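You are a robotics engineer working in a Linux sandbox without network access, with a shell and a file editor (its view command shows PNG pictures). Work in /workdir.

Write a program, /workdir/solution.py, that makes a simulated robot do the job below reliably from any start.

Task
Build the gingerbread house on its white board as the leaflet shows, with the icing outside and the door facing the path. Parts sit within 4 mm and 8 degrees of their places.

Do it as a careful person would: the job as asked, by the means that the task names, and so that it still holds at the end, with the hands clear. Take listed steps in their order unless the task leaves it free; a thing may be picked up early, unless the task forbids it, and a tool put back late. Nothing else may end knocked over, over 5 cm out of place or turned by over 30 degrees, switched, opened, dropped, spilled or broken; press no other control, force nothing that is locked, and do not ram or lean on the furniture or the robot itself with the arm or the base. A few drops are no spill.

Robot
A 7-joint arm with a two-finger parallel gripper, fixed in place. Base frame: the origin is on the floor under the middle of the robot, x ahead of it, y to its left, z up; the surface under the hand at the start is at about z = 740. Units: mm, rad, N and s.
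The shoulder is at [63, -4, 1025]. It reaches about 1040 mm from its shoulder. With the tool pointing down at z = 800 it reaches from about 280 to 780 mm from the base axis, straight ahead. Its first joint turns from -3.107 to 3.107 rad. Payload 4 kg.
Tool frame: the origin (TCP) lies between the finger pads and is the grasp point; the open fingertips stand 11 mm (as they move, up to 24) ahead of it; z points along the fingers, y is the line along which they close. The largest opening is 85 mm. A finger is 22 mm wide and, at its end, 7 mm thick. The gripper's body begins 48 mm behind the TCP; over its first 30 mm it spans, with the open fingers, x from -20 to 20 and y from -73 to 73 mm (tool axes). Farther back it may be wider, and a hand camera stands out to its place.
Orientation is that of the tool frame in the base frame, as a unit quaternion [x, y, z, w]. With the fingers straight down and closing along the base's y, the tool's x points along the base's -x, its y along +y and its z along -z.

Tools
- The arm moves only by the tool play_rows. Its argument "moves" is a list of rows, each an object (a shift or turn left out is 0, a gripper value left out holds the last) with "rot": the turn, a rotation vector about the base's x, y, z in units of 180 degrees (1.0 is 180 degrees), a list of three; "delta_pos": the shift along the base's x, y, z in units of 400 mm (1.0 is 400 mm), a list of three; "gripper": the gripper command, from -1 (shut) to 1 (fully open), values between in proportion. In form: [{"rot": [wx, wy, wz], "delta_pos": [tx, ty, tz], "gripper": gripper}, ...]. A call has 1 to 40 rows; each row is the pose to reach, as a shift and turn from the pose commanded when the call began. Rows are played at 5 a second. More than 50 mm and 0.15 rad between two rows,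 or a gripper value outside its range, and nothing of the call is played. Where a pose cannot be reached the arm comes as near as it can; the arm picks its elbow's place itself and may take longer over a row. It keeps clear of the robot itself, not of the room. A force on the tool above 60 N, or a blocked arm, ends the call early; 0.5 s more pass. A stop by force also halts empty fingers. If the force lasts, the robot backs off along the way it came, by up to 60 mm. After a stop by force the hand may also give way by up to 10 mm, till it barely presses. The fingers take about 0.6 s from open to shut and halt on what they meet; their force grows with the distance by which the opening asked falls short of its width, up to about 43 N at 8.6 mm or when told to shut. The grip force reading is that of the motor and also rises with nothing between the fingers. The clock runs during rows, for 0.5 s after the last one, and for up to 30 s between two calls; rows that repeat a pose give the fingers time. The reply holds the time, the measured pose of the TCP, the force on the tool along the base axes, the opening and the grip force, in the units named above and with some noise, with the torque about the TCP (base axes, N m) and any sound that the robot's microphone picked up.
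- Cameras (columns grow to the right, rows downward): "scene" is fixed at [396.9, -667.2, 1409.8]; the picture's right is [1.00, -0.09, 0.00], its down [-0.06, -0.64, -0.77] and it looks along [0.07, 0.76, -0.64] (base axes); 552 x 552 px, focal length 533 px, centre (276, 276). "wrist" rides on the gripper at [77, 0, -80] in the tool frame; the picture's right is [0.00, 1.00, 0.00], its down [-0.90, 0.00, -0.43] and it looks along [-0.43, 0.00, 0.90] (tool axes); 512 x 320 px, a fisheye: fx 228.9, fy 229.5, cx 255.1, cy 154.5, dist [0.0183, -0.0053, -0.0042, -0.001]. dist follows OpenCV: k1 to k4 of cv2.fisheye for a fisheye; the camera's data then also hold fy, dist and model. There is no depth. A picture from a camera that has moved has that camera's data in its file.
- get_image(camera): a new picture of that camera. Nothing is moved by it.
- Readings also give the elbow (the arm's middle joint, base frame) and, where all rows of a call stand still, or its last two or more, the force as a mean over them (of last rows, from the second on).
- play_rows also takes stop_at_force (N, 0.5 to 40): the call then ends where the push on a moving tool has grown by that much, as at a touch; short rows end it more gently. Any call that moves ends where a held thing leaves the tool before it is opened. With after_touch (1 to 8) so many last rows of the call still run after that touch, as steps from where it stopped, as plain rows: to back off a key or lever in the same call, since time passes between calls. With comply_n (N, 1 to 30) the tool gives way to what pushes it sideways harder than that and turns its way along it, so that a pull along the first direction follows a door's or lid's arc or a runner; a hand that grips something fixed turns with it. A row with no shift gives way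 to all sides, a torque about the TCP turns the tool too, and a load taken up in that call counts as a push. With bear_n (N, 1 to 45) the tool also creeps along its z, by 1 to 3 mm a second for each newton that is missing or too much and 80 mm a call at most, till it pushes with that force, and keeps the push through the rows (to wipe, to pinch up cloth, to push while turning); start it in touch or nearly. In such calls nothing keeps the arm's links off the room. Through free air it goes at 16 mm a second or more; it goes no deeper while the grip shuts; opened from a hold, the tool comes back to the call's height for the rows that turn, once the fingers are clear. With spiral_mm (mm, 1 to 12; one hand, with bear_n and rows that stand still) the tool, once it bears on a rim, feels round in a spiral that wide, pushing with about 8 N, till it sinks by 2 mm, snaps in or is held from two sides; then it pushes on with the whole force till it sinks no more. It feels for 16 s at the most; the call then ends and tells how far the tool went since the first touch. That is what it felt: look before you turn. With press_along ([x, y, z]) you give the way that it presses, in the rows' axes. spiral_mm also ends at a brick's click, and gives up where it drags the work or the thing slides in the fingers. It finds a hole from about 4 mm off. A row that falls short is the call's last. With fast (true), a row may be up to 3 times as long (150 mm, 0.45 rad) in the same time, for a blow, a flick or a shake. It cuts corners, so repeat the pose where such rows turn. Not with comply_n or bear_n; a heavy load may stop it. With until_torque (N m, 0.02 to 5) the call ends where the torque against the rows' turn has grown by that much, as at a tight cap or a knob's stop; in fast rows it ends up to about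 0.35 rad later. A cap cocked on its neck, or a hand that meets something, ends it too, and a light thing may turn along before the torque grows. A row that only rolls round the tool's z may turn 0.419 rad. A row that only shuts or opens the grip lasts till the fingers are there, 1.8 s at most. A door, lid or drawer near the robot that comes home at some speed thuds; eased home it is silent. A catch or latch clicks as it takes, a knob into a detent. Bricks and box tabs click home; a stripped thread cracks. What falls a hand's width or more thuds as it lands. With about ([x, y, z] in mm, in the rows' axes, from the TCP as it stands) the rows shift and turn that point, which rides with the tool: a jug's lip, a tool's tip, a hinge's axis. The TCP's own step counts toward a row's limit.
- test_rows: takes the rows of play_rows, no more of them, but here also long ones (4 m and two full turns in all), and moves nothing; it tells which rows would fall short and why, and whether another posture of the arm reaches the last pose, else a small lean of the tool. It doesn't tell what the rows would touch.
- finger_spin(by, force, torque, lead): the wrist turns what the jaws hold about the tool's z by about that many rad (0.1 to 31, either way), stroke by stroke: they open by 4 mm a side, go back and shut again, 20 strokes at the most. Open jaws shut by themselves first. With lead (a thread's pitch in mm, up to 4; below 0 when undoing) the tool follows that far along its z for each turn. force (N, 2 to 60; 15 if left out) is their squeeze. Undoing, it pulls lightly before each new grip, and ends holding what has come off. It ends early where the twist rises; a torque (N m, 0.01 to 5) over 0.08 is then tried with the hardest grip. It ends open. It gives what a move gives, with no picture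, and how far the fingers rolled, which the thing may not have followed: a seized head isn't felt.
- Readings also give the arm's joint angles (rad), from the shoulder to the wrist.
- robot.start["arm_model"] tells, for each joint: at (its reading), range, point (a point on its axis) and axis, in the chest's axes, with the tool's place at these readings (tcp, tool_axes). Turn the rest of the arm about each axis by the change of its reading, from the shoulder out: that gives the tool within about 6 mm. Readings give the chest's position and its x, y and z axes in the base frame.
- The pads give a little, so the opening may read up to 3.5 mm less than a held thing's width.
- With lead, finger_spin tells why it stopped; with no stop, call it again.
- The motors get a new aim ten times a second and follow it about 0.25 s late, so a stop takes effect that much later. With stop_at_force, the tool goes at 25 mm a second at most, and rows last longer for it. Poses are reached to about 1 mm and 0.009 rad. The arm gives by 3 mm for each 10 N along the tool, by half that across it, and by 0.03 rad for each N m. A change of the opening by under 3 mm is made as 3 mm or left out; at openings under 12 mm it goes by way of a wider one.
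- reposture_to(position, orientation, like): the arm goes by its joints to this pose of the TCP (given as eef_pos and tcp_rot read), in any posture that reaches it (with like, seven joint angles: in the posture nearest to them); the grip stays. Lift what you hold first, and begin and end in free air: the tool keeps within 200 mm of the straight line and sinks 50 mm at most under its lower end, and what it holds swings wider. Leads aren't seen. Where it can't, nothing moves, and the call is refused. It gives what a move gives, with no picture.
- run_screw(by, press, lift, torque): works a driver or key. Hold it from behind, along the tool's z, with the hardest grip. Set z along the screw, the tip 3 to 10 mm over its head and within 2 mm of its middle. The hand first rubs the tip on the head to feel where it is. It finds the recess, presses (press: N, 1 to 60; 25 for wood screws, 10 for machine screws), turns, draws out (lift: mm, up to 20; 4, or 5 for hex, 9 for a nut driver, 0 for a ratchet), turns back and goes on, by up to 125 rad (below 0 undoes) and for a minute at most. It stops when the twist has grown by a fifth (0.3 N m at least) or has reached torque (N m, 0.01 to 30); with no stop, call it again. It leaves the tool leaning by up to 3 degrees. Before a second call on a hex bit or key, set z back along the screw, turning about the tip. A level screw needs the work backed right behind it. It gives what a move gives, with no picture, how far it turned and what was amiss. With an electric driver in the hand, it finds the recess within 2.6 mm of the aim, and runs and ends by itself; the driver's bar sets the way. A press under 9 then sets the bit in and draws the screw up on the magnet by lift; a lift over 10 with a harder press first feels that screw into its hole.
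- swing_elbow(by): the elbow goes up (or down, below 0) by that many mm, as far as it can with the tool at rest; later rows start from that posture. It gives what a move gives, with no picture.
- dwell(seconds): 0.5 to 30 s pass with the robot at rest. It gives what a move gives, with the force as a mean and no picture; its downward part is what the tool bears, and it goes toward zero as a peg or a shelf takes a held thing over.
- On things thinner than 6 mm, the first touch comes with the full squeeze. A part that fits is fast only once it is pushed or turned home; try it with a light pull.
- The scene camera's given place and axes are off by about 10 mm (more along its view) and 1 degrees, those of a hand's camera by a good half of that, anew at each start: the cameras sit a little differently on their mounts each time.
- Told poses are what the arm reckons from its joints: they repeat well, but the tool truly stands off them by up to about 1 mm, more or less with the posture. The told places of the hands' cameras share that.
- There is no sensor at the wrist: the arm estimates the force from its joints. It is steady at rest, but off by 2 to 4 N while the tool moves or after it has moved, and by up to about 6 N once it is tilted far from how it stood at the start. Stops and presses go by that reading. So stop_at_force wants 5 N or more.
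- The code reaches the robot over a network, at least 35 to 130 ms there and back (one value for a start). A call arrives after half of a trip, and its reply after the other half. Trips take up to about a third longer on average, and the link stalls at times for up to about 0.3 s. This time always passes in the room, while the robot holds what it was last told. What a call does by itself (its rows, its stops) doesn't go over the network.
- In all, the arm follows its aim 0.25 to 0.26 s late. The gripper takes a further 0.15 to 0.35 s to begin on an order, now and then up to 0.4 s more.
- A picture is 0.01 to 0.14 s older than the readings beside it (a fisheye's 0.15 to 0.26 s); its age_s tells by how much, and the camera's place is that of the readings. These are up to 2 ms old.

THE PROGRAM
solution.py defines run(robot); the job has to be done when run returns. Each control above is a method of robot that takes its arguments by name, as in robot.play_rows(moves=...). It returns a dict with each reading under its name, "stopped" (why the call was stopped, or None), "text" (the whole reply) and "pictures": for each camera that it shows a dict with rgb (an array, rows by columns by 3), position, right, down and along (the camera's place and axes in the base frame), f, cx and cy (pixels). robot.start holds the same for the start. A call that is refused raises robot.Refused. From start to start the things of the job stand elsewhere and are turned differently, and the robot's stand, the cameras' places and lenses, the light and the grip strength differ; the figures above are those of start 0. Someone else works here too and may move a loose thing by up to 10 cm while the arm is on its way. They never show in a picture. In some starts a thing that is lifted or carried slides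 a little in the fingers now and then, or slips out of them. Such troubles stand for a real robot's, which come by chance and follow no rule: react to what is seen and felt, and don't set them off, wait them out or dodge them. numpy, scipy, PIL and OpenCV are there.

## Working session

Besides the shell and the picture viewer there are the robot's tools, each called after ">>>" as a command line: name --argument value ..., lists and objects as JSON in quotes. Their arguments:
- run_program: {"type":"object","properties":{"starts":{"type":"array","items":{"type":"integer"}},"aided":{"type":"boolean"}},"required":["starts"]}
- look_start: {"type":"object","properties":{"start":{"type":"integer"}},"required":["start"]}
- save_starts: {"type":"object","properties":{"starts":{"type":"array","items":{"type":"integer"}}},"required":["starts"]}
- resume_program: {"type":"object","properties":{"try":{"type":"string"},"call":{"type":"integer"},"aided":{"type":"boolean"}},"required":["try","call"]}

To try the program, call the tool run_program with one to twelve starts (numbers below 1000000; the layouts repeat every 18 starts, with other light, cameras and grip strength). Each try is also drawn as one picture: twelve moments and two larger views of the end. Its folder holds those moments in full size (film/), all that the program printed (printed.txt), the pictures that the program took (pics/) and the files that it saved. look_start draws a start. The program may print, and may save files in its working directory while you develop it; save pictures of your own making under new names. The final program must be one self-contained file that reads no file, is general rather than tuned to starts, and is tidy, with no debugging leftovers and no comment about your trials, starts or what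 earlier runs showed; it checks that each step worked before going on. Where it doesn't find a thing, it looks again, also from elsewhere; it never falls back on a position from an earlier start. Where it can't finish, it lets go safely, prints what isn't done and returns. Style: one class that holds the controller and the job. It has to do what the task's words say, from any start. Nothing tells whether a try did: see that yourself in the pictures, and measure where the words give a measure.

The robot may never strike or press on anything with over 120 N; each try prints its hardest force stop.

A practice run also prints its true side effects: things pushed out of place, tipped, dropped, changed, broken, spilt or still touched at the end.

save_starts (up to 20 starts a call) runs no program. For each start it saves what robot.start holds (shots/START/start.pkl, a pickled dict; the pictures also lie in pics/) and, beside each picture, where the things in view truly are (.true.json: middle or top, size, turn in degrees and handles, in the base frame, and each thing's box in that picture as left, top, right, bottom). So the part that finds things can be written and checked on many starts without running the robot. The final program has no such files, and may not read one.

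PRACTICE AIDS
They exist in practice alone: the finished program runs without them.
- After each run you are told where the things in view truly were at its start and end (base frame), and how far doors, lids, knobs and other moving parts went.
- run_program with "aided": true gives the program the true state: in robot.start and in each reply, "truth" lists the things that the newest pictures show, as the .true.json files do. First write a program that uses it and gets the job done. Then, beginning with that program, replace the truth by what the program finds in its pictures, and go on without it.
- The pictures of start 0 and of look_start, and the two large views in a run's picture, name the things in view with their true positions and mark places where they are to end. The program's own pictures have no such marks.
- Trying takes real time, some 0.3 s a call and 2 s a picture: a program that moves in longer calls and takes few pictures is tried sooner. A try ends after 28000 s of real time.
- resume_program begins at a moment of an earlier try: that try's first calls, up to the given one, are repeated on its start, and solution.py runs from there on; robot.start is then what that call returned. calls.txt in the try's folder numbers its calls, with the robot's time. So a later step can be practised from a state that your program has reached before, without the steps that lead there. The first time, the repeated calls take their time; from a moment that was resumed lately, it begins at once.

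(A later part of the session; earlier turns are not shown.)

```bash
cd /workdir && sed -n 420,850p ginger.py
```

```text
CAMERA = pose(77, 0, -80, roll=-25.48, yaw=90)
ROOF = pose(z=111.15, roll=40) @ pose(y=-44.05)

# The leaflet's steps: the part, its places on the board, and the side step that keeps it off its neighbours.
STEPS = [("window gable", [pose(0, 71.3, yaw=180)], 0),
         ("wall", [pose(51.4, 17.7, yaw=90), pose(-51.4, 17.7, yaw=-90)], 5),
         ("door gable", [pose(0, -35.4)], 6),
         ("roof", [pose(0, 18, yaw=90) @ ROOF, pose(0, 18, yaw=-90) @ ROOF], 0),
         ("chimney", [pose(0, 18, 94.7)], 0),
         ("tree", [pose(98.6, -54.7), pose(-98.6, -54.7)], 0),
         ("stick", [pose(35.9, -79.7, -10), pose(-35.9, -79.7, -10)], 0)]

# How each kind of part is handled, in mm and degrees.
# pivots: grasp points (x, z, price); yaws: ways of gripping; turns: ways of sitting in its place;
# gap, grip: the opening before and while it is held; depth: of the fingertips beyond the grasp point;
# foot: how deep it goes in; hover: how high the hand waits over it; spare: how far it may slide in the fingers;
# play, slack: spreads of its pose in a slot and in the fingers; upsets: wrong poses that it can rest in;
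# rims: grasps for when it lies (y, z, axis to close along, width, depth); edges: where a finger may get under it;
# stands, lies: how it can be set down loose.
ASKEW = [pose(z=6), pose(7, 0, 6.5, pitch=-8), pose(-7, 0, 6.5, pitch=8)]
PLATE = dict(yaws=(0, 180), turns=(0,), width=7, gap=26, grip=0, depth=12, foot=10, hover=45, spare=12, stands=[],
             play=[0.4, 0.4, 0.2, 0.8, 0.2, 0.3], slack=[0.7, 0.3, 0.3, 0.3, 0.5, 0.3])
GABLE = dict(PLATE, pivots=[(0, 90, 0)], rims=[(0, 91.5, 0, 79.6, 2.3)],
             upsets=[pose(roll=6.8), pose(roll=-6.8)] + ASKEW, edges=edge_frames(pose(z=32.5, roll=90), 55, 32.5))
KINDS = {
    "window gable": GABLE,
    "door gable": GABLE,
    "wall": dict(PLATE, gap=22, hover=40, upsets=ASKEW, rims=[(0, 26.5, 2, 73, 2.3)],
                 pivots=[(0, 50, 0), (0, 59, 10), (22, 57, 14), (-22, 57, 14), (33, 57, 20), (-33, 57, 20)],
                 stands=[pose(pitch=90), pose(pitch=-90)], edges=edge_frames(pose(z=31.5, roll=90), 49, 31.5)),
    "tree": dict(PLATE, pivots=[(0, 46, 0)], upsets=[pose(z=6)], rims=[(0, 23.3, 0, 36, 2.3)],
                 edges=edge_frames(pose(z=34, roll=90), 10, 16)),
    "roof": dict(pivots=[(0, 19.5, 0)], yaws=range(0, 360, 30), turns=(0,), width=18.4, gap=44, grip=13.5, depth=10,
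                 foot=12, hover=35, spare=4, play=[0.8, 0.8, 0.5, 1, 0.5, 0.5], slack=[1.5, 1.5, 1.5, 3, 3, 4],
                 upsets=[pose(z=6)], rims=[(-4.25, 3.5, 1, 79.5, 1.5)], stands=[pose()],
                 lies=[pose(roll=159.5), pose(roll=-159.5)], edges=edge_frames(pose(z=3.5), 70, 44)),
    "chimney": dict(pivots=[(0, 48, 0)], yaws=(0, 90, 180, 270), turns=(0, 180), width=19, gap=44, grip=0, depth=10,
                    foot=24, hover=35, spare=6, play=[1, 1.5, 0.5, 2, 2, 3], slack=[1, 0.5, 0.3, 1, 1, 1],
                    upsets=[pose(z=9), pose(z=18)], rims=[(0, 40, 0, 35, 6.5), (0, 40, 1, 18, 10)], stands=[pose()]),
    "stick": dict(pivots=[(0, 61.5, 0)], yaws=range(0, 360, 30), turns=range(0, 360, 30), width=17, gap=40, grip=13,
                  depth=9, foot=10, hover=35, spare=4, play=[0.4, 0.4, 0.2, 1.5, 1.5, 0],
                  slack=[0.4, 0.4, 0.3, 0.4, 0.4, 0], rims=[(0, 36, 0, 11, 5)], stands=[],
                  upsets=[pose(roll=6 + yaw % 60 / 5, yaw=yaw) @ pose(yaw=-yaw) for yaw in range(0, 360, 30)])}


class HouseBuilder:
    """Keeps a model of the table up to date from pictures, and moves the parts to their places."""

    def __init__(self, robot):
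        self.robot = robot
        self.hand = SimpleNamespace(name="hand", parent=None, local=None)
        self.pinch = SimpleNamespace(name="pinch", number=None, local=np.eye(4))
        self.eyes = {name: SimpleNamespace(name=name, local=np.eye(4), white=None) for name in ("scene", "wrist")}
        self.bias, self.opening, self.picture = np.zeros(3), 85.0, None
        self.things, self.origins, self.hand_shapes = [], {}, {}
        self.note(robot.start)
        self.board = self.add("board", board_shape(), BRIGHT, height=20, shifted=False)
        self.rack = self.add("rack", rack_shape(85), WOOD, height=16, shifted=False)
        self.tray = self.add("tray", rack_shape(90), WOOD, height=16)
        self.holders = self.tray, self.rack, self.board
        self.leaflet = self.add("leaflet", leaflet_shape(), WHITE, height=0)
        self.add("window gable", gable_shape(False), GINGER, self.rack, pose(0, 120))
        self.add("door gable", gable_shape(True), GINGER, self.rack, pose(0, 60))
        for y in (-60, 0):
            self.add("wall", wall_shape(), GINGER, self.rack, pose(0, y))
        for x in (-42, 42):
            self.add("tree", tree_shape(), GINGER, self.rack, pose(x, -120))
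        self.roofs = [self.add("roof", roof_shape(), GINGER, height=16) for _ in range(2)]
        self.chimney = self.add("chimney", chimney_shape(), GINGER, height=0)
        for x in (-60, 60):
            self.add("stick", stick_shape(), RED, self.tray, pose(x, 125, -10))
        self.parts = [thing for thing in self.things if thing.name in KINDS]

    # The model of the table

    def add(self, name, body, colour, parent=None, seat=None, **traits):
        """A thing's pose is local to its parent. A part has a seat there, and an anchor from which it is fitted."""
        thing = SimpleNamespace(name=name, number=len(self.things), shape=body, colour=colour, parent=parent,
                                local=seat, seat=seat, anchor=seat, lost=None, tumbled=False, sided=name != "stick",
                                **{"edges": [], "lies": [pose(roll=90), pose(roll=-90)], **KINDS.get(name, {})},
                                **traits)
        self.things.append(thing)
        return thing

    def where(self, thing, picture=None):
        """A thing's pose in the base frame, now or at the time of a picture; None if it isn't known."""
        if thing is None:
            return np.eye(4)
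        if thing is self.hand and picture is not None:
            return picture.tool @ np.diag([1, 1 - self.pinch.local[1, 3] / 100, 1, 1])
        frame = self.where(thing.parent, picture)
        return None if frame is None or thing.local is None else frame @ thing.local

    def settle(self, part, holder, seat):
        """Notes that a part rests at a seat of a holder, or of the table."""
        if holder is self.tray and part.name == "roof":
            holder, seat = None, self.tray.local @ seat
        part.parent, part.local, part.seat, part.anchor = holder, seat, seat, seat

    def misplaced(self, part):
        change = offset(part.seat, part.anchor)
        return change[2] > 3.5 or np.linalg.norm(change[3:5]) > np.radians(3)

    def family(self, thing):
        return [thing] + [kin for other in self.things if other.parent is thing for kin in self.family(other)]

    def held(self):
        return next((part for part in self.parts if part.parent is self.hand), None)

    def hand_at(self, gap, fingers_only=False):
        key = int(round(gap)), fingers_only
        if key not in self.hand_shapes:
            self.hand_shapes[key] = hand_shape(*key)
        return self.hand_shapes[key]

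    def obstacles(self, *left_out):
        return np.vstack([np.zeros((0, 3))] + [
            placed(self.where(thing), thing.shape.cloud) for thing in self.things
            if self.where(thing) is not None and thing.parent is not self.hand and thing not in left_out])

    def clearance(self, part):
        """How far a loose part is from the table or the nearest other thing, negative if it is inside."""
        points = placed(part.local, part.shape.cloud)
        return min(points[:, 2].min() - TABLE,
                   *(gap_to(thing.shape, placed(np.linalg.inv(self.where(thing)), points)) for thing in self.things
                     if thing is not part and self.where(thing) is not None))

    def bodies(self, tool, gap, load):
        return [(self.hand_at(gap), tool)] + ([(load.shape, tool @ load.local)] if load else [])

    def underside(self, tool, gap, load):
        return min(placed(frame, body.corners)[:, 2].min() for body, frame in self.bodies(tool, gap, load))

    def room(self, tool, points, gap, load=None):
        """The least distance of the hand, and of a part that it holds, from the table and the points."""
        gaps = [gap_to(body, placed(np.linalg.inv(frame), points)) for body, frame in self.bodies(tool, gap, load)]
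        return min(self.underside(tool, gap, load) - TABLE, *gaps)

    # Seeing

    def look(self, camera="wrist"):
        return self.develop(camera, self.robot.get_image(camera=camera)["pictures"][camera])

    def develop(self, camera, data):
        told = pose(*data["position"])
        told[:3, :3] = Rotation.from_matrix(np.array([data["right"], data["down"], data["along"]]).T).as_matrix()
        if camera == "wrist":
            tool = told @ np.linalg.inv(CAMERA)
            self.bias += 0.4 * (tool - self.hand.local)[:3, 3]
            self.hand.local = tool
        picture = SimpleNamespace(
            eye=self.eyes[camera], told=told, tool=self.hand.local, gap=self.reply["finger_gap"],
            rgb=np.asarray(data["rgb"], np.float32), centre=np.array([data["cx"], data["cy"]]),
            focal=np.array([data["f"], data.get("fy", data["f"])]),
            dist=np.r_[np.array(data["dist"])[::-1], 1] if "dist" in data else None)
        if picture.eye.white is None:
            pixels = project(picture, np.array(box(np.arange(380, 760, 8), np.arange(-300, 440, 8), [TABLE])))
            colours = sampled(picture.rgb, pixels[in_view(picture, pixels)][None])[0]
            picture.eye.white = np.median(colours[colours[:, 2] >= np.median(colours[:, 2])], axis=0)
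        picture.rgb = picture.rgb / picture.eye.white
        picture.maps = likenesses(picture.rgb)
        return picture

    def expect(self, picture, pixels, only=None):
        """What some pixels should show: distance, colour, surface normal and the thing's number."""
        origin, rays = sight(picture, pixels)
        distance = (TABLE - origin[2]) / np.minimum(rays[:, 2], -1e-3)
        colour, owner = np.full(len(rays), PLAIN), np.full(len(rays), -1)
        normal = np.tile(VERTICAL, (len(rays), 1))
        bodies = [(thing.number, thing.shape, self.where(thing, picture)) for thing in only or self.things]
        if only is None:
            bodies.append((-1, self.hand_at(picture.gap, picture.eye.name == "wrist"), picture.tool))
        for number, body, frame in bodies:
            if frame is not None:
                inverse = np.linalg.inv(frame)
                hit = cast(body, placed(inverse, origin), rays @ inverse[:3, :3].T)
                nearer = hit[0] < distance
                distance[nearer], colour[nearer], owner[nearer] = hit[0][nearer], hit[1][nearer], number
                normal[nearer] = hit[2][nearer] @ frame[:3, :3].T
        return SimpleNamespace(distance=distance, colour=colour, normal=normal, owner=owner,
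                               points=origin + rays * distance[:, None])

    def marks(self, picture, things, reach):
        """Dots on the things' visible edges and icing lines, each with the picture's answer across it."""
        dots, owners, icing = [], [], []
        for thing in things:
            frame, own = self.where(thing, picture), np.vstack([thing.shape.edges, thing.shape.icing])
            dots.append(np.c_[placed(frame, own[:, :3]), own[:, 3:] @ frame[:3, :3].T])
            owners += [thing.number] * len(own)
            icing += [False] * len(thing.shape.edges) + [True] * len(thing.shape.icing)
        dots, owners, icing = np.vstack(dots), np.array(owners), np.array(icing)
        pixels = project(picture, dots[:, :3])
        dots, owners, icing, pixels = (a[in_view(picture, pixels, 5)] for a in (dots, owners, icing, pixels))
        along = (project(picture, dots[:, :3] + dots[:, 3:] * 0.01) - pixels) / 0.01
        across = unit(along)[:, ::-1] * [1, -1]
        rays = dots[:, :3] - (picture.told @ picture.eye.local)[:3, 3]
        distance = np.linalg.norm(rays, axis=1)
        grain = distance / picture.focal[0]
        seen = self.expect(picture, np.vstack([pixels + across * s for s in (-1.3, -0.02, 0.02, 1.3)]))
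        depth, colour, normal = (np.array(np.split(a, 4)) for a in (seen.distance, seen.colour, seen.normal))
        same = colour[:-1] == colour[1:]
        even = same & ((normal[:-1] * normal[1:]).sum(2) > 0.85)
        border, crease = same[0] & ~same[1] & same[2], even[0] & same[1] & ~even[1] & even[2] & ~icing
        facing = np.abs((normal[1] * unit(rays)).sum(1)) > 0.3
        keep = np.flatnonzero(
            (np.abs(depth[1:3] - distance).min(0) < np.where(icing, 3, 1)) & (colour != HIDDEN).all(0)
            & (np.linalg.norm(along, axis=1) * grain > 0.25) & np.where(icing, facing, border | crease))
        if not len(keep):
            return None
        faint = (np.isin(colour[1:3], (WHITE, PLAIN, BRIGHT)).all(0) & ~icing
                 & ((colour[1:3] == WHITE).any(0) | crease))
        points, owners, icing, pixels, across, grain, crease, faint = (
            a[keep] for a in (dots[:, :3], owners, icing, pixels, across, grain, crease, faint))
        steps = np.arange(-reach - 3, reach + 3.01, 0.5)
        line = pixels[:, None] + across[:, None] * steps[:, None]
        profile = sum(sampled(picture.rgb, line + across[:, None, ::-1] * [s, -s]) for s in (-0.8, 0, 0.8)) / 3
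        slope = gaussian_filter1d(profile, 1.4, axis=1, order=1) * 2
        contrast = unit(TINTS[colour[2, keep]] - TINTS[colour[1, keep]])
        answer = np.where(crease[:, None], np.linalg.norm(slope, axis=2), (slope * contrast[:, None]).sum(2))
        halves = np.clip(2.4 / grain, 2, 6).astype(int)
        for half in set(halves[icing]):
            lines = icing & (halves == half)
            climb = gaussian_filter1d(profile[lines, :, 2], half / 2, order=1) * 2
            answer[lines] = np.sqrt(np.roll(climb, half, 1).clip(0) * np.roll(-climb, -half, 1).clip(0))
        answer = (answer.clip(0) * in_view(picture, line, 1))[:, 4:-4]
        before, top, after = answer[:, :-2], answer[:, 1:-1], answer[:, 2:]
        peak = (top > before) & (top >= after) & (top > 0.015)
        return SimpleNamespace(
            picture=picture, points=points, owners=owners, pixels=pixels, across=across, icing=icing,
            trust=np.where(faint, 0.15, np.where(crease, 0.3, 1.0)), leeway=np.maximum(1, 0.6 / grain),
            spot=steps[5:-5] + 0.25 * (before - after) / np.where(peak, before - 2 * top + after, -1),
            merit=peak * top ** 3 / (top ** 2 + 0.04 ** 2) / (answer.max(1, keepdims=True) + 1e-9))

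    def levers(self, marks, item):
        """How far each mark moves across itself, in pixels, for a step in each freedom of a thing or camera."""
        pull = np.stack([((project(marks.picture, marks.points + 0.01 * axis) - marks.pixels) * marks.across).sum(1)
                         for axis in np.eye(3)], 1) / 0.01
        if item is self.pinch:
            frame = marks.picture.tool
            sign = (marks.owners == self.held().number) * ((frame[:3, 3] - marks.points) @ frame[:3, 1]) / 100
        elif item.name in self.eyes:
            frame, sign = marks.picture.told @ item.local, np.full(len(pull), -1.0 * (marks.picture.eye is item))
        else:
            frame = self.where(item, marks.picture)
            sign = 1.0 * np.isin(marks.owners, [kin.number for kin in self.family(item)])
        turn = np.cross(marks.points - frame[:3, 3], pull)
        return np.c_[pull @ frame[:3, :3], turn @ frame[:3, :3]] * sign[:, None]

    def fit(self, pictures, free, reaches=(6, 3, 2)):
        """Moves things and cameras till their edges meet those in the pictures.

        Each entry of free is a thing or camera with the spreads of its six freedoms, in mm and degrees.
        Returns, for each, the share of its marks that was met; 0 where too few are in view.
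        """
        spreads = np.concatenate([np.r_[spread[:3], np.radians(spread[3:])] for _, spread in free]) + 1e-6
        origins = [item.local for item, _ in free]
        numbers = {kin.number for item, _ in free for kin in self.family(item) if item.name not in self.eyes}
        if free[0][0].name in self.eyes:
            numbers |= {thing.number for thing in self.things if thing is not self.leaflet}
        things = [thing for thing in self.things if thing.number in numbers and self.where(thing) is not None]
        for reach in reaches:
            found = [marks for marks in (self.marks(picture, things, reach) for picture in pictures) if marks]
            if not found:
                return [0.0] * len(free)
            levers = np.block([[self.levers(marks, item) for item, _ in free] for marks in found]) * spreads
            spot, merit, trust, leeway = (np.concatenate([getattr(marks, key) for marks in found])
                                          for key in ("spot", "merit", "trust", "leeway"))
            drift = np.concatenate([offset(origin, item.local) for origin, (item, _) in zip(origins, free)]) / spreads
            change = np.zeros(len(spreads))
            for width in np.geomspace(reach * 0.7, max(0.45, reach / 6), 10):
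                share = merit * np.exp(-0.5 * ((spot - (levers @ change)[:, None]) / width) ** 2)
                share /= share.sum(1, keepdims=True) + 0.15
                weight = share.sum(1) * trust / max(width, 0.6) ** 2
                aim = (share * spot).sum(1) / (share.sum(1) + 1e-9)
                change = np.linalg.solve(levers.T @ (levers * weight[:, None]) + np.eye(len(spreads)),
                                         levers.T @ (weight * aim) - drift)
            for (item, _), step in zip(free, (change * spreads).reshape(-1, 6)):
                item.local = item.local @ nudge(step)
        met = (merit * (np.abs(spot - (levers @ change)[:, None]) < leeway[:, None])).max(1) > 0.2
        return [met @ (trust * own) / max(trust @ own, 15) for own in levers.reshape(len(met), -1, 6).any(2).T]

    def probe(self, picture, thing, alone):
        """Points that should show the thing's colours, or lie just beside it, with their colours and weights."""
        family = self.family(thing)
        points = np.vstack([placed(self.where(kin, picture), kin.shape.probes[::1 if kin is thing else 3])
                            for kin in family])
        pixels = project(picture, points)
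        seen = self.expect(picture, pixels, family if alone else None)
        own = np.isin(seen.owner, [kin.number for kin in family])
        beside = ~own & (seen.colour != thing.colour) & (thing.colour != WHITE)
        keep = (own | beside) & (seen.colour != HIDDEN) & (alone | in_view(picture, pixels))
        points, colours = np.where(own[:, None], seen.points, points)[keep], np.where(own, seen.colour, PLAIN)[keep]
        weights = np.bincount(colours, minlength=1)[colours] ** -0.5
        return points, colours, weights / (weights.sum() + 1e-9)

    def colour_maps(self, picture, thing):
        maps = picture.maps.copy()
        maps[..., PLAIN] = (1 - maps[..., thing.colour]) * (0.5 + 0.5 * maps[..., [WHITE, WOOD]].max(2))
        return maps

    def likeness(self, picture, thing):
        """How well the picture's colours bear out where the thing is thought to be, from 0 to 1."""
        points, colours, weights = self.probe(picture, thing, False)
        column, row = project(picture, points).round().astype(int).T
        return self.colour_maps(picture, thing)[row, column, colours] @ weights * min((colours != PLAIN).sum() / 40, 1)

    def unexplained(self, picture, thing):
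        """Colour maps in which to look for a thing, with what the other things account for toned down."""
        before, thing.local = thing.local, None
        maps = self.colour_maps(picture, thing)
        grid = np.stack(np.meshgrid(np.arange(0, maps.shape[1], 2.0), np.arange(0, maps.shape[0], 2.0)), -1)
        seen = self.expect(picture, grid.reshape(-1, 2))
        known = np.where(thing.tumbled & (seen.owner == self.leaflet.number), INK, seen.colour).reshape(grid.shape[:2])
        known = np.where(in_view(picture, grid, 0), known, HIDDEN).repeat(2, 0).repeat(2, 1)
        for colour in (GINGER, RED, GREEN, INK, WOOD):
            taken = np.isin(known, (GINGER, RED, INK, WOOD) if colour == INK else (colour, INK))
            maps[cv2.dilate(taken.astype(np.uint8), np.ones((3, 3))) > 0, colour] *= 0.3
        maps[known == HIDDEN] = 0.35
        thing.local = before
        return maps

    def candidates(self, picture, maps, thing, rest, centre, span, count):
        """The poses, within a span of a centre, at which the thing best fits the picture's colours."""
        cell = np.clip(thing.shape.radius / 35, 2.5, 4)
        inner = (np.array(span) / cell).astype(int)
        border = int((thing.shape.radius + np.linalg.norm(thing.shape.centre) + 20) / cell)
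        xs, ys = (centre[k] + cell * np.arange(-inner[k] - border, inner[k] + border + 1) for k in (0, 1))
        pixels, layers, found, apart = {}, {}, [], max(12, thing.shape.radius / 6)
        yaws = (-130, -50) if thing is self.leaflet else (0, 360)
        for yaw in np.arange(*yaws, min(np.degrees(11 / thing.shape.radius), 15)):
            thing.local = pose(centre[0], centre[1], yaw=yaw) @ rest
            score = np.zeros(2 * inner + 1, np.float32)
            for point, colour, weight in zip(*self.probe(picture, thing, True)):
                storey = round((point[2] - rest[2, 3]) / (2 * cell))
                if storey not in pixels:
                    plane = np.stack(np.broadcast_arrays(xs[:, None], ys, rest[2, 3] + storey * 2 * cell), -1)
                    pixels[storey] = project(picture, plane).astype(np.float32)
                if (storey, colour) not in layers:
                    layers[storey, colour] = cv2.GaussianBlur(cv2.remap(
                        maps[..., colour], pixels[storey], None, cv2.INTER_LINEAR, borderValue=0.35), (0, 0), 0.6)
                i, j = np.clip(((point[:2] - centre[:2]) / cell).round().astype(int) + border, 0, 2 * border)
                score += np.float32(weight) * layers[storey, colour][i:i + score.shape[0], j:j + score.shape[1]]
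            for _ in range(3):
                i, j = np.unravel_index(score.argmax(), score.shape)
                found.append((score[i, j], pose(xs[i + border], ys[j + border], yaw=yaw) @ rest))
                score[max(i - 8, 0):i + 9, max(j - 8, 0):j + 9] = 0
        best = []
        for _, frame in sorted(found, key=lambda entry: -entry[0]):
            if len(best) < count and not any(near(frame, other, apart, 23) for other in best):
                best.append(frame)
        return best

    def spread(self, thing):
        """How far a loose thing may be from where it is thought to be: it gets moved along what it rests on."""
        if thing.tumbled:
            up = np.abs(thing.local[2, :3])
            return np.r_[0.5 + 6 * np.sqrt(1.001 - up ** 2), 0.2 + 5 * up]
        return SPREADS.get(thing.name, [8, 8, 1, 0.1, 0.1, 5])

    def support(self, pictures, part, others):
        """The share of a part's marks that the pictures bear out, of those that would tell other poses from its own."""
        motions, met, total = np.array([offset(part.anchor, other) for other in others]).T, 0, 0
        for marks in filter(None, (self.marks(picture, [part], 2) for picture in pictures)):
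            weight = marks.trust * np.minimum((self.levers(marks, part) @ motions / 4) ** 2, 1).mean(1)
            met += weight @ (marks.merit * np.exp(-0.5 * (marks.spot / marks.leeway[:, None] / 0.8) ** 2)).max(1)
            total += weight.sum()
        return met / (total + 1) if total > (2 if part.parent is self.hand else 7) else np.nan

    def choose(self, pictures, part, others, spread, *extra):
        """Moves a part's anchor to one of some other poses, if the pictures clearly speak for that."""
        trials, before = [], [item.local for item, _ in extra]
        for start in [part.anchor] + others:
            part.local = start
            self.fit(pictures, [(part, np.hypot(spread, ASTRAY) if trials else spread), *extra],
                     (7, 4, 2) if part.name == "roof" else (5, 3, 2))
            trials.append((self.support(pictures, part, others), part.local))
            for (item, _), local in zip(extra, before):
                item.local = local
            if not trials[0][0] < 0.6:
                break
        share, local = max(trials, key=lambda trial: np.nan_to_num(trial[0]))
        moved = share > max(trials[0][0] + 0.2, 0.42) and np.isfinite(trials[0][0])
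        moved |= part.parent is self.hand and share > 0.55 and np.linalg.norm(offset(part.anchor, local)[[0, 2]]) > 2.5
        self.say("choose", part, [trial[0] for trial in trials], moved, offset(part.anchor, local))
        part.local = part.anchor = local if moved else part.anchor

    def review(self, pictures, part):
        """Finds how a part stands in its seat: it may lean, or not be right down."""
        self.choose(pictures, part, [part.seat @ upset for upset in [np.eye(4)] + part.upsets], part.play)
        if rise(part.seat, part.anchor) < -1.5:
            part.local = part.anchor = part.seat

    def present(self, part):
        """Tells whether the last picture, and one from the side, show a part at its seat."""
        pictures = [self.picture] + self.side_view()
        for other in self.family(part.parent)[1:]:
            self.review(pictures, other)
        share, likeness = self.fit([self.picture], [(part, part.play)], (5, 3, 2))[0], self.likeness(self.picture, part)
        self.say("present", part, share, likeness, offset(part.seat, part.local))
        points, colours, _ = self.probe(self.picture, part, False)
        column, row = project(self.picture, points[colours == RED]).round().astype(int).T
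        part.local = part.anchor
        if share + likeness > 1 and (part.name != "stick" or self.picture.maps[row, column, RED].sum() > 20):
            part.lost = None
        return part.lost is None

    def track(self, picture, thing, side=()):
        """Refines the pose of a loose thing and its parts; if the picture doesn't show it there, says so."""
        family = self.family(thing)
        before = [(kin.local, kin.anchor) for kin in family]
        if thing.name not in KINDS:
            thing.local = levelled(thing.local, (thing.local[2, 3] + TABLE + thing.height) / 2)
        share = self.fit([picture, *side], [(thing, self.spread(thing))], (8, 4, 2))[0]
        for part in family[1:] if share > 0.3 else []:
            anchor, upsets = part.anchor, [part.seat @ upset for upset in part.upsets]
            if self.misplaced(part) or self.support([picture], part, upsets) < 0.35:
                self.review([picture], part)
            if part.anchor is not anchor:
                share = self.fit([picture], [(thing, self.spread(thing))], (4, 2))[0]
        likeness = max(self.likeness(view, thing) for view in (picture, *side))
        self.say("track", thing, share, likeness, offset(before[0][0], thing.local))
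        outlined = share > 0.5 or (thing.tumbled and share + likeness > 1.2)
        if (outlined or likeness > 0.93) and (likeness > 0.35 or share > 0.85) and share + likeness > 1.05:
            return True
        for kin, poses in zip(family, before):
            kin.local, kin.anchor = poses
        return False

    def side_view(self):
        """A picture of the scene camera, lined up with the things on the table; none if that fails."""
        picture, eye = self.look("scene"), self.eyes["scene"]
```

```bash
cd /workdir && sed -n 850,1300p ginger.py
```

```text
        picture, eye = self.look("scene"), self.eyes["scene"]
        for spread, reaches in (([2, 2, 2, 0.1, 0.1, 0.1], (3, 2)), ([10, 10, 15, 1, 1, 1], (24, 14, 8, 4, 2, 2))):
            share = self.fit([picture], [(eye, spread)], reaches)[0]
            self.say("side", share, eye.local)
            if share > 0.62:
                return [picture]
            eye.local = np.eye(4)
        return []

    def check_hold(self, part):
        """Finds how a part lies in the fingers; it may have slid, and swung if it is held off its middle."""
        fall, spread = unit(-self.picture.tool[2, :3] * [1, 0, 1]), np.array(part.grasp.slack)
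        self.pinch.local = pose(y=0.33 * max(self.reply["gripper_force"], 0) ** (2 / 3))
        pinch, pads = (self.pinch, [0, 1, 0, 0, 0, 0]), part.grasp.pads
        if part.lifted:
            lever = np.cross(placed(part.anchor, part.shape.centre) - pads[:3, 3], fall)[1]
            slides = [pose(*fall * length) @ pads @ pose(pitch=turn) @ np.linalg.inv(pads) @ part.anchor
                      for length in (4, 8, 13, 19, 26) for turn in {0, 7 * np.sign(lever) * (abs(lever) > 15)}]
            slides += [] if near(part.gripped, part.anchor, 1, 1) else [part.gripped]
            before = np.linalg.inv(pads) @ part.anchor
            self.choose([self.picture] + self.side_view(), part, slides, spread + 0.5 * (spread > 0), pinch)
            slide = offset(pads, part.anchor @ np.linalg.inv(before))
            part.local = part.anchor = pads @ nudge(slide * (1 if part.name == "roof" else FLAT_SLIDE)) @ before
            spread[:3] = np.hypot(spread[:3] / 2, 1.5 * fall @ part.anchor[:3, :3])
        self.fit([self.picture], [(part, spread), pinch], (7, 4, 2) if part.name == "roof" else (5, 3, 2))

    def check(self, loose):
        """Takes a picture; tells whether a held part is still held, and a loose thing still in its place."""
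        self.picture, part = self.look(), self.held()
        if part and self.reply["finger_gap"] < part.grasp.width - 3.3:
            self.say("dropped", part)
            part.lost = placed(self.where(part), part.shape.centre)
            part.parent = part.local = None
            return False
        unclear = loose and (loose.tumbled or loose is self.chimney
                             or (self.probe(self.picture, loose, False)[1] != PLAIN).sum() < 40)
        found = loose is None or self.track(self.picture, loose, self.side_view() if unclear else [])
        if part:
            self.check_hold(part)
        return found

    def search(self, picture, thing, centre, span, doubt=1):
        """Looks for a loose thing in a picture, and puts it at the best place if that is sure."""
        before, trials, maps = thing.local, [], self.unexplained(picture, thing)
        for frame in self.candidates(picture, maps, thing, pose(z=TABLE + thing.height), centre, span, 6):
            thing.local, spread = frame, self.spread(thing)
            spread[2] = max(spread[2], doubt)
            share = self.fit([picture], [(thing, spread)], (7, 4, 2))[0]
            points, colours, weights = self.probe(picture, thing, True)
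            column, row = np.clip(project(picture, points).round().astype(int), 0, np.array(maps.shape[1::-1]) - 1).T
            likeness = np.where(in_view(picture, project(picture, points)), maps[row, column, colours], 0.35) @ weights
            trials.append((share, likeness, thing.local))
        share, likeness, frame = max(trials, key=lambda trial: trial[0] + trial[1])
        self.say("search", thing, share, likeness, frame)
        sure = min(share - SURE.get(thing.name, 0.6), likeness - 0.45) > max(0.6 - likeness, 0)
        thing.local = frame if sure else before
        return sure

    def say(self, *words):
        pass

    def hidden(self, part, camera):
        """The share of a part that other things hide from a camera."""
        points, behind = placed(self.where(part), part.shape.probes[::10]), False
        for thing in self.things:
            if thing is not part and self.where(thing) is not None:
                ends = placed(np.linalg.inv(self.where(thing)), np.vstack([camera[:3, 3], points]))
                behind |= cast(thing.shape, ends[0], ends[1:] - ends[0])[0] < 1
        return np.mean(behind)

    def viewpoint(self, spot, height, roll=None, subject=None):
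        """Takes the wrist camera to where it sees a spot on the table, and a part there, from some height."""
        options, roll = [], self.reply["joint angles"][6] if roll is None else roll
        for yaw, tilt in itertools.product(range(0, 360, 15), (0, -15, -30, 15)):
            tool = pose(yaw=yaw) @ pose(pitch=tilt) @ DOWN
            camera = tool @ CAMERA
            tool[:3, 3] = np.r_[spot[:2], TABLE] + camera[:3, 2] * height / camera[2, 2] - camera[:3, 3]
            if np.isfinite(strain(tool)) and (self.leaflet.local is not None or tool[0, 3] < 640):
                price = strain(tool) + 15 * abs(arm_joints(tool)[6] - roll) + abs(tilt + 10) / 2
                options.append((price + (150 * self.hidden(subject, tool @ CAMERA) if subject else 0), tool))
        points = self.obstacles()
        for _, tool in sorted(options, key=lambda option: option[0]):
            if self.room(tool, points, self.reply["finger_gap"], self.held()) > 30:
                return self.travel(tool)
        return False

    def find(self, thing, doubt=1):
        """Looks for a loose thing that isn't where it was thought to be: near there first, then all over."""
        if thing.tumbled:
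            return self.rummage(thing, placed(thing.local, thing.shape.centre))
        stack = [other for other in self.roofs + [self.tray]
                 if other.parent is None and other.local is not None and not other.tumbled]

        def views():
            if thing.local is not None:
                yield thing.local[:2, 3], 330
            yield from ((np.array(spot), 400) for spot in SURVEY)
            before = thing.local
            if self.search(self.look("scene"), thing, np.array(SURVEY[0]), (350, 550), 12):
                spot, thing.local = thing.local[:2, 3], before
                yield from ((spot, height) for height in (330, 250))

        for spot, height in views():
            self.viewpoint(spot, height)
            picture = self.look()
            group = [thing]
            if thing in stack:
                group = [other for other in stack if other is thing or not self.track(picture, other)]
            if thing in self.search_all(picture, group, spot, doubt):
                return picture
            if thing.local is not None and self.track(picture, thing):
                return picture
        if thing.name in KINDS and thing.local is not None:
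            return self.rummage(thing, thing.local[:3, 3])
        raise RuntimeError(f"the {thing.name} is nowhere to be seen")

    def rummage(self, part, lost):
        """Looks for a part that may lie in any way, from several sides: where it was lost, and then elsewhere."""
        part.parent, part.tumbled, pictures = None, True, []
        for spot, rolls in [(lost, (1.1, -1.1)), (lost, (2.4, 0))] + [(spot, (1.1, -1.1)) for spot in SURVEY]:
            part.local = None
            for roll in np.array(rolls) * np.copysign(1, self.reply["joint angles"][6]):
                if self.viewpoint(np.array(spot), 290, roll):
                    self.set_opening(85)
                    pictures = pictures[-3:] + [self.look()]
            for holder in self.holders if pictures else ():
                self.track(pictures[-1], holder)
            if pictures and self.search_tumbled(pictures + self.side_view(), part, np.array(spot[:2])):
                return pictures[-1]
        raise RuntimeError(f"the {part.name} has fallen and is nowhere to be seen")

    def traces(self, picture, part):
        """Where a picture speaks for a part (1: its colours where nothing else has them) or against it (-1)."""
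        maps = self.unexplained(picture, part)
        shown = maps[..., np.intersect1d(part.shape.colours, (GINGER, RED, GREEN))].max(2)
        filled = cv2.morphologyEx(np.maximum(shown, maps[..., RED]), cv2.MORPH_CLOSE, np.ones((15, 15)))
        return ramp(shown, 0.3, 0.6) - ramp(filled, 0.3, 0)

    def silhouettes(self, cover, part, spot):
        """Poses near a spot in which a part covers its traces, the best first; it tends to lie square to a holder."""
        cell = np.clip(part.shape.radius / 14, 3.5, 5)
        border, inner, storeys = (int(length / cell) + 1 for length in (part.shape.radius, 130, 70))
        steps, heights = cell * np.arange(-inner - border, inner + border + 1), cell * np.arange(storeys + 2 * border)
        xs, ys = np.meshgrid(spot[0] + steps, spot[1] + steps, indexing="ij")
        grid = np.stack(np.broadcast_arrays(xs, ys, TABLE + heights[:, None, None]), -1)
        field, found, width = np.array([cover(storey) for storey in grid], np.float32), [], 2 * inner + 1
        holder = min(self.board.local, self.rack.local, key=lambda frame: np.linalg.norm(frame[:2, 3] - spot))
        for roll, yaw in itertools.product(np.arange(0, 181, 22.5), range(0, 360, 15)):
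            for spin in np.arange(0, 360, 360 / max(4 * round(4 * np.sin(np.radians(roll))) * part.sided, 1)):
                rest = resting(part.shape, holder @ pose(roll=roll, yaw=yaw) @ pose(yaw=spin), 0)
                cells = (placed(rest, part.shape.tinted) / cell).round().astype(int) + [border, border, 0]
                score = sum(field[k:k + storeys, i:i + width, j:j + width] for i, j, k in cells) / len(cells)
                score[heights[:storeys] > 23] -= 0.15
                square = part.sided and spin % 180 == 0 and yaw % 90 == 0
                for _ in range(3 if square else 1):
                    k, i, j = np.unravel_index(score.argmax(), score.shape)
                    found.append((score[k, i, j] + 0.2 * square, pose(*grid[k, i + border, j + border]) @ rest))
                    score[:, max(i - 2, 0):i + 3, max(j - 2, 0):j + 3] = -1
        return [frame for _, frame in sorted(found, key=lambda entry: -entry[0])]

    def search_tumbled(self, pictures, part, spot):
        """Looks for a part in every attitude, and puts it at the pose that all the pictures bear out, if any."""
        freedom, traces = np.r_[np.ones(5), part.sided], [self.traces(picture, part) for picture in pictures]

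        def cover(points):
            tables = [project(picture, points) for picture in pictures]
            return np.mean([sampled(trace, table) * in_view(picture, table)
                            for picture, trace, table in zip(pictures, traces, tables)], 0)

        def weigh(frame, reaches=(4, 3, 2, 2), leeway=3.5):
            part.local = frame
            share = self.fit(pictures, [(part, 12 * freedom)], reaches)[0]
            likeness = np.mean(sorted(self.likeness(picture, part) for picture in pictures)[-2:])
            covered = cover(placed(part.local, part.shape.tinted)[None]).mean()
            adrift = max(abs(self.clearance(part)) / leeway - 1, 0)
            return share + likeness + min(covered, 0.4) - 0.7 * adrift, share, covered, part.local

        def ranked(trials):
            return sorted(trials, key=lambda trial: -trial[0])

        rough = ranked(weigh(frame, (7, 4, 2), 8) for frame in self.silhouettes(cover, part, spot)[:120])
        trials, middle = ranked(weigh(trial[-1]) for trial in rough[:16]), pose(*part.shape.centre)
        shifts = [pose(*step * sign) for step in 6 * np.diag(freedom) for sign in (1, -1)]
        for changes in ([pose(roll=180), pose(pitch=180), pose(yaw=180)], shifts, shifts):
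            best = trials[0][-1] @ middle
            trials = ranked(trials + [weigh(best @ change @ np.linalg.inv(middle)) for change in changes])
        merit, share, covered, best = trials[0]
        distinct = part.shape.radius > 55 or covered > 0.5
        sure = covered > 0.15 and min(share - 0.7, merit - 1.84) > -0.08 * distinct
        best = max([best, best @ pose(yaw=180)], key=functools.partial(self.evidence, pictures, part))
        part.local = best if sure else None
        self.say("tumbled", part, part.local, merit, share, best)
        return sure

    def evidence(self, pictures, part, frame):
        """How many of a loose part's marks the pictures show where some pose has them, less those they don't."""
        part.local, evidence = frame, 0
        for marks in filter(None, (self.marks(picture, [part], 2) for picture in pictures)):
            met = (marks.merit * (np.abs(marks.spot) < marks.leeway[:, None])).max(1) > 0.2
            evidence += (met - 0.45) @ marks.trust
        self.say("iced", part, frame, evidence)
        return evidence

    def search_all(self, picture, things, spot, doubt):
        """Looks for things that may have been moved together, and returns those that were found."""
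        before = [thing.local for thing in things]
        for thing in things:
            thing.local = None
        found = [thing for thing in things if self.search(picture, thing, spot, (280, 280), doubt)]
        for thing, local in zip(things, before):
            if thing.local is None:
                thing.local = local
        return found

    def calibrate(self, overview):
        """Finds how the wrist camera really sits, from views of the board with the hand turned about."""
        eye = self.eyes["wrist"]
        for _ in range(4):
            pictures, middle = [overview], self.board.local[:2, 3]
            self.board.local = levelled(self.board.local, TABLE + self.board.height)
            side = np.sign(self.reply["joint angles"][6])
            for height, roll, shift in ((270, 1.8, (-30, 50)), (230, 0, (-60, 0)), (230, -1.8, (-30, -50))):
                if not self.viewpoint(middle + shift, height, roll * side):
                    continue
                pictures.append(self.look())
                others, self.things = self.things, [self.board]
                self.fit(pictures, [(eye, [5, 5, 8, 0.7, 0.7, 0.7]), (self.board, [10, 10, 0, 0, 0, 3])],
                         (20, 12, 6, 3, 2))
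                shares = [self.fit([picture], [(eye, [0] * 6)], (2,))[0] for picture in pictures]
                self.things = others
                self.say("calibrate", eye, shares, eye.local, self.board.local)
                if min(shares) < 0.65:
                    break
            else:
                if len(pictures) > 2:
                    return pictures
            eye.local = np.eye(4)
            overview = self.find(self.board, 12)
        raise RuntimeError("the wrist camera's views of the board don't agree")

    def survey(self):
        """Finds the board and the leaflet, calibrates the wrist camera, and then finds all the rest."""
        self.develop("wrist", self.robot.start["pictures"]["wrist"])
        self.eyes["wrist"].white = None
        overview = self.find(self.board, 12)
        if not self.search(overview, self.leaflet, np.array([820, 100]), (150, 300), 12):
            self.find(self.leaflet, 12)
        pictures = self.calibrate(overview)
        self.fit(pictures, [(self.leaflet, self.spread(self.leaflet))], (8, 4, 2))
        loose = self.roofs + [self.tray, self.chimney, self.rack]
        for spot in SURVEY[1:]:
            if self.viewpoint(spot, 400):
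                pictures.append(self.look())
                for thing in loose:
                    if thing.local is None and (thing is self.rack) == (spot is SURVEY[2]):
                        self.search(pictures[-1], thing, np.array(spot), (330, 260))
        for thing in loose:
            if thing.local is None:
                pictures.append(self.find(thing))
        eye = self.eyes["wrist"]
        self.fit(pictures, [(eye, [2, 2, 2, 0.4, 0.4, 0.4])]
                 + [(thing, self.spread(thing)) for thing in loose + [self.board]], (4, 3, 2))
        self.say("survey", eye.local)

    # Moving

    def note(self, reply):
        self.reply = reply
        self.hand.local = pose(*reply["eef_pos"] + self.bias)
        self.hand.local[:3, :3] = Rotation.from_quat(reply["tcp_rot"]).as_matrix()

    def play(self, poses, **guard):
        """Takes the tool through some poses; tells whether it got to the last one without a stop.

        A guarded move that ends bearing on something takes its push off again.
        """
        arrived = True
        for first in range(0, len(poses), 40):
            here, batch = self.hand.local, poses[first:first + 40]
            rows = [{"delta_pos": ((goal[:3, 3] - here[:3, 3]) / 400).tolist(),
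                     "rot": (Rotation.from_matrix(goal[:3, :3] @ here[:3, :3].T).as_rotvec() / np.pi).tolist(),
                     "gripper": 2 * self.opening / 85 - 1} for goal in batch]
            self.note(self.robot.play_rows(moves=rows, **guard))
            lag = offset(self.hand.local, batch[-1])
            if self.reply["stopped"] or not near(self.hand.local, batch[-1], 8, 3):
                self.say("short", self.reply["stopped"], self.reply["force"], lag)
                arrived = False
            if "stop_at_force" in guard and not self.reply["stopped"] and np.linalg.norm(lag[:3]) > 2:
                self.say("relax", self.reply["force"], lag)
                self.play([self.hand.local @ nudge(-lag)] * 3)
            if not arrived:
                break
        return arrived

    def move(self, goal, step=20, **guard):
        return self.play(straight(self.hand.local, goal, step) + [goal], **guard)

    def lower(self):
        """Lowers the hand till it, or what it holds, touches something."""
        height = self.underside(self.hand.local, self.reply["finger_gap"], self.held()) - TABLE
        self.move(pose(z=-height) @ self.hand.local, 4, stop_at_force=6)

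    def set_opening(self, opening):
        if opening != self.opening:
            self.opening = opening
            self.play([self.hand.local] * 6)

    def route(self, goal):
        """A clear way to a tool pose, high enough for things that get moved: across, and then down."""
        start, points, gap, load = self.hand.local, self.obstacles(), self.reply["finger_gap"], self.held()
        ends = [(tool[:3, 3], self.room(tool, points, gap, load)) for tool in (start, goal)]
        floor = self.obstacles(self.leaflet)[:, 2].max(initial=TABLE) + 10
        if np.linalg.norm((goal - start)[:2, 3]) < 60:
            floor = TABLE

        def clear(poses, margin, growth):
            return all(self.room(tool, points, gap, load)
                       > min([margin] + [room - 2 + growth * np.linalg.norm(tool[:3, 3] - end) for end, room in ends])
                       for tool in poses[::4] + poses)

        def lifts(tool):
            found = []
            for lifted in [tool] + [raised(tool, height) for height in range(30, 241, 30)]:
                if found and (arm_joints(lifted) is None or not clear(straight(found[-1], lifted, 10), 3, 0)):
                    break
                found.append(lifted)
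            return [(30 * k + 4 * max(floor - self.underside(lifted, gap, load), 0), found[:k + 1])
                    for k, lifted in enumerate(found) if arm_joints(lifted) is not None]

        pairs = sorted(itertools.product(lifts(start), lifts(goal)), key=lambda pair: pair[0][0] + pair[1][0])
        for margin, drawn_in in itertools.product((22, 10), (0, 0.4, 0.8)):
            for (_, up), (_, down) in pairs:
                crossing = [arm_joints(up[-1]), arm_joints(down[-1])]
                crossing[0][6] = np.unwrap([self.reply["joint angles"][6], crossing[0][6]])[1]
                if drawn_in:
                    crossing.insert(1, np.mean(crossing, 0) + drawn_in * np.array([0, -0.8, 0, 0.8, 0, 0, 0]))
                if crossing[1][3] < 2.4 and clear(swing(crossing, 3), margin, margin / 100):
                    return [[tool for a, b in zip(leg[:-1], leg[1:]) for tool in straight(a, b, 36)]
                            for leg in (up + up[-1:] + swing(crossing), down[::-1])]
        return None

    def unwind(self):
        """Brings the arm, in short hops well above the table, back into the posture for which ways are planned."""
        rest = pose(480, 0, 1050, yaw=90 if self.hand.local[1, 0] < 0 else -90) @ DOWN
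        self.play(sum(self.route(rest) or [], []))
        start, end = self.reply["joint angles"], arm_joints(rest)
        stations = np.linspace(start, end, int(np.abs(end - start).max() / 0.25) + 2)[1:]
        tools, points = tool_poses(stations), self.obstacles()
        self.say("unwind", self.hand.local, self.reply["joint angles"], tools[:, 2, 3].min())
        if all(tool[2, 3] > 980 and self.room(tool, points, 85, self.held()) > 30 for tool in tools):
            with contextlib.suppress(self.robot.Refused):
                for joints, tool in zip(stations, tools):
                    self.note(self.robot.reposture_to(
                        position=tool[:3, 3].tolist(), like=joints.tolist(),
                        orientation=Rotation.from_matrix(tool[:3, :3]).as_quat().tolist()))
        self.say("unwound", self.hand.local, self.reply["joint angles"])

    def travel(self, goal, halt=False):
        """Goes to a tool pose, or with halt only as far as the last way down; tells whether it got there."""
        for attempt in range(3):
            if attempt == 2 or (self.reply["joint angles"][5] < 0 and not near(self.hand.local, goal, 200, 30)):
                self.unwind()
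            legs = self.route(goal)
            if legs is None:
                self.say("no route", self.hand.local, goal)
                return False
            way = legs[0] if halt else legs[0] + legs[1]
            if self.play(way + way[-1:] * 2):
                return True
            if self.reply["stopped"]:
                return False
        return False

    def approach(self, loose, aim):
        """Comes down to a pose beside a loose thing in stages, and follows the thing in a picture at each."""
        for stage in range(4):
            arrived = self.travel(aim(), halt=stage == 0)
            if not self.check(loose) or not arrived:
                return False
            if near(self.hand.local, aim(), 4, 4):
                return True
        return False

    # Planning

    def grasps(self, part):
        """Tool poses in the part's axes, each with its openings and a price for being awkward."""
        tilts = [(tilt, 0) for tilt in range(-60, 61, 10)]
        if part.name == "stick":
            tilts += itertools.product((-10, 0, 10), (-15, 15))
        for (x, z, price), yaw, (tilt, lean) in itertools.product(part.pivots, part.yaws, tilts):
            extra, ahead, price = 0, 0, price + abs(tilt) * 0.5 + tilt ** 2 / 100 + 5 * abs(lean)
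            if part.name == "roof":
                ahead = 0.12 * tilt - 6.6 * np.sign(tilt)
                z = 9 + 11 * abs(np.sin(np.radians(tilt))) + part.depth * np.cos(np.radians(tilt))
                price += 12 * abs(np.cos(np.radians(yaw))) + 15 * (abs(tilt) > 40)
            if part.name == "chimney" and yaw % 180:
                extra, price = 17, price + 15
            pads, attitude = pose(z=FINGERTIP - part.depth), pose(ahead, roll=lean, pitch=tilt) @ DOWN
            yield SimpleNamespace(
                tool=pose(x, 0, z, yaw=yaw) @ attitude @ np.linalg.inv(pads), pads=pads,
                price=price, gap=part.gap + extra, grip=part.grip, width=part.width, release=part.width + 11 + extra,
                hover=part.hover, spare=part.spare, slack=part.slack, rim=False, entry=None)

    def rim_grasps(self, part, source):
        """Grasps for a fallen part: the fingers' corners go down beside it, nearly to what it lies or leans on."""
        steep = source[2, 2] > 0.7
        tilts = [30, -30, 45, -45, 60, -60] + [0] * (part.name != "roof") + [75, -75, 88, -88] * int(steep)
        up = source[:3, 1] * np.sign(source[2, 1]) if steep else VERTICAL
        for (y, z, axis, width, depth), side, tilt in itertools.product(part.rims, (1, -1), tilts):
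            across = source[:3, axis] * side
            if abs(across[2]) < 0.6:
                down, tool = unit(across * (across @ up) - up), pose(*placed(source, np.array([0, y, z])))
                tool[:3, :3] = np.c_[np.cross(across, down), across, down]
                corner = np.array([-11 * np.sign(tilt), 0, fingertip(width)])
                held = tool @ pose(z=depth, pitch=tilt) @ pose(*-corner)
                yield SimpleNamespace(
                    tool=np.linalg.inv(source) @ held, pads=pose(*offset(held, tool)[:3]), price=70 + abs(tilt) / 4,
                    gap=min(width + 22, 85), grip=width - 4 if part.grip else 0, width=width if part.grip else 7,
                    release=min(max(width + 11, 30), 85), hover=70, spare=LIFT,
                    slack=[0.8] * 5 + [0.8 * part.sided], rim=True, entry=None)

    def options(self, part, source, targets):
        """The grasps with which the arm can both take a part and set it at one of the targets, the easiest first."""
        found, fallen = [], source[2, 2] < (0.98 if part.width == 7 and part.parent is None else 0.7)
        for grasp in itertools.chain(self.grasps(part), self.rim_grasps(part, source) if fallen else ()):
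            price = grasp.price + max(strain(above(source, z) @ grasp.tool) for z in (0, grasp.hover)) / 2
            for number, target in enumerate(targets if np.isfinite(price) else []):
                total = price + max(strain(above(target, z) @ grasp.tool) for z in (0, part.foot + 25))
                if np.isfinite(total):
                    roll = arm_joints(target @ grasp.tool)[6] - arm_joints(source @ grasp.tool)[6]
                    found.append(SimpleNamespace(**dict(vars(grasp), price=total + 1.5 * abs(roll), target=number)))
        return sorted(found, key=lambda grasp: grasp.price)

    def plan(self, part, targets, source=None, margin=ROOMY):
        """The easiest such grasp that also keeps the hand off everything else, or None."""
        source, points = self.where(part) if source is None else source, self.obstacles(part)
        for grasp in self.options(part, source, targets):
            ends = (targets[grasp.target], grasp.release, ROOMY), (source, grasp.gap, margin)
            if all(self.room(above(frame, z) @ grasp.tool, points, gap) > least
                   for z in (6 * grasp.rim, 20, 40) for frame, gap, least in ends):
                return grasp
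        return None

    def targets(self, part, holder, seat):
        return [self.where(holder) @ seat @ pose(yaw=turn) for turn in part.turns]

    def easiest(self, parts, places):
        """The part and place to go on with, a fallen part first, such that its twin has an easy way too."""
        prices = [[getattr(self.plan(part, self.targets(part, self.board, place)), "price", 500) for place in places]
                  for part in parts]
```

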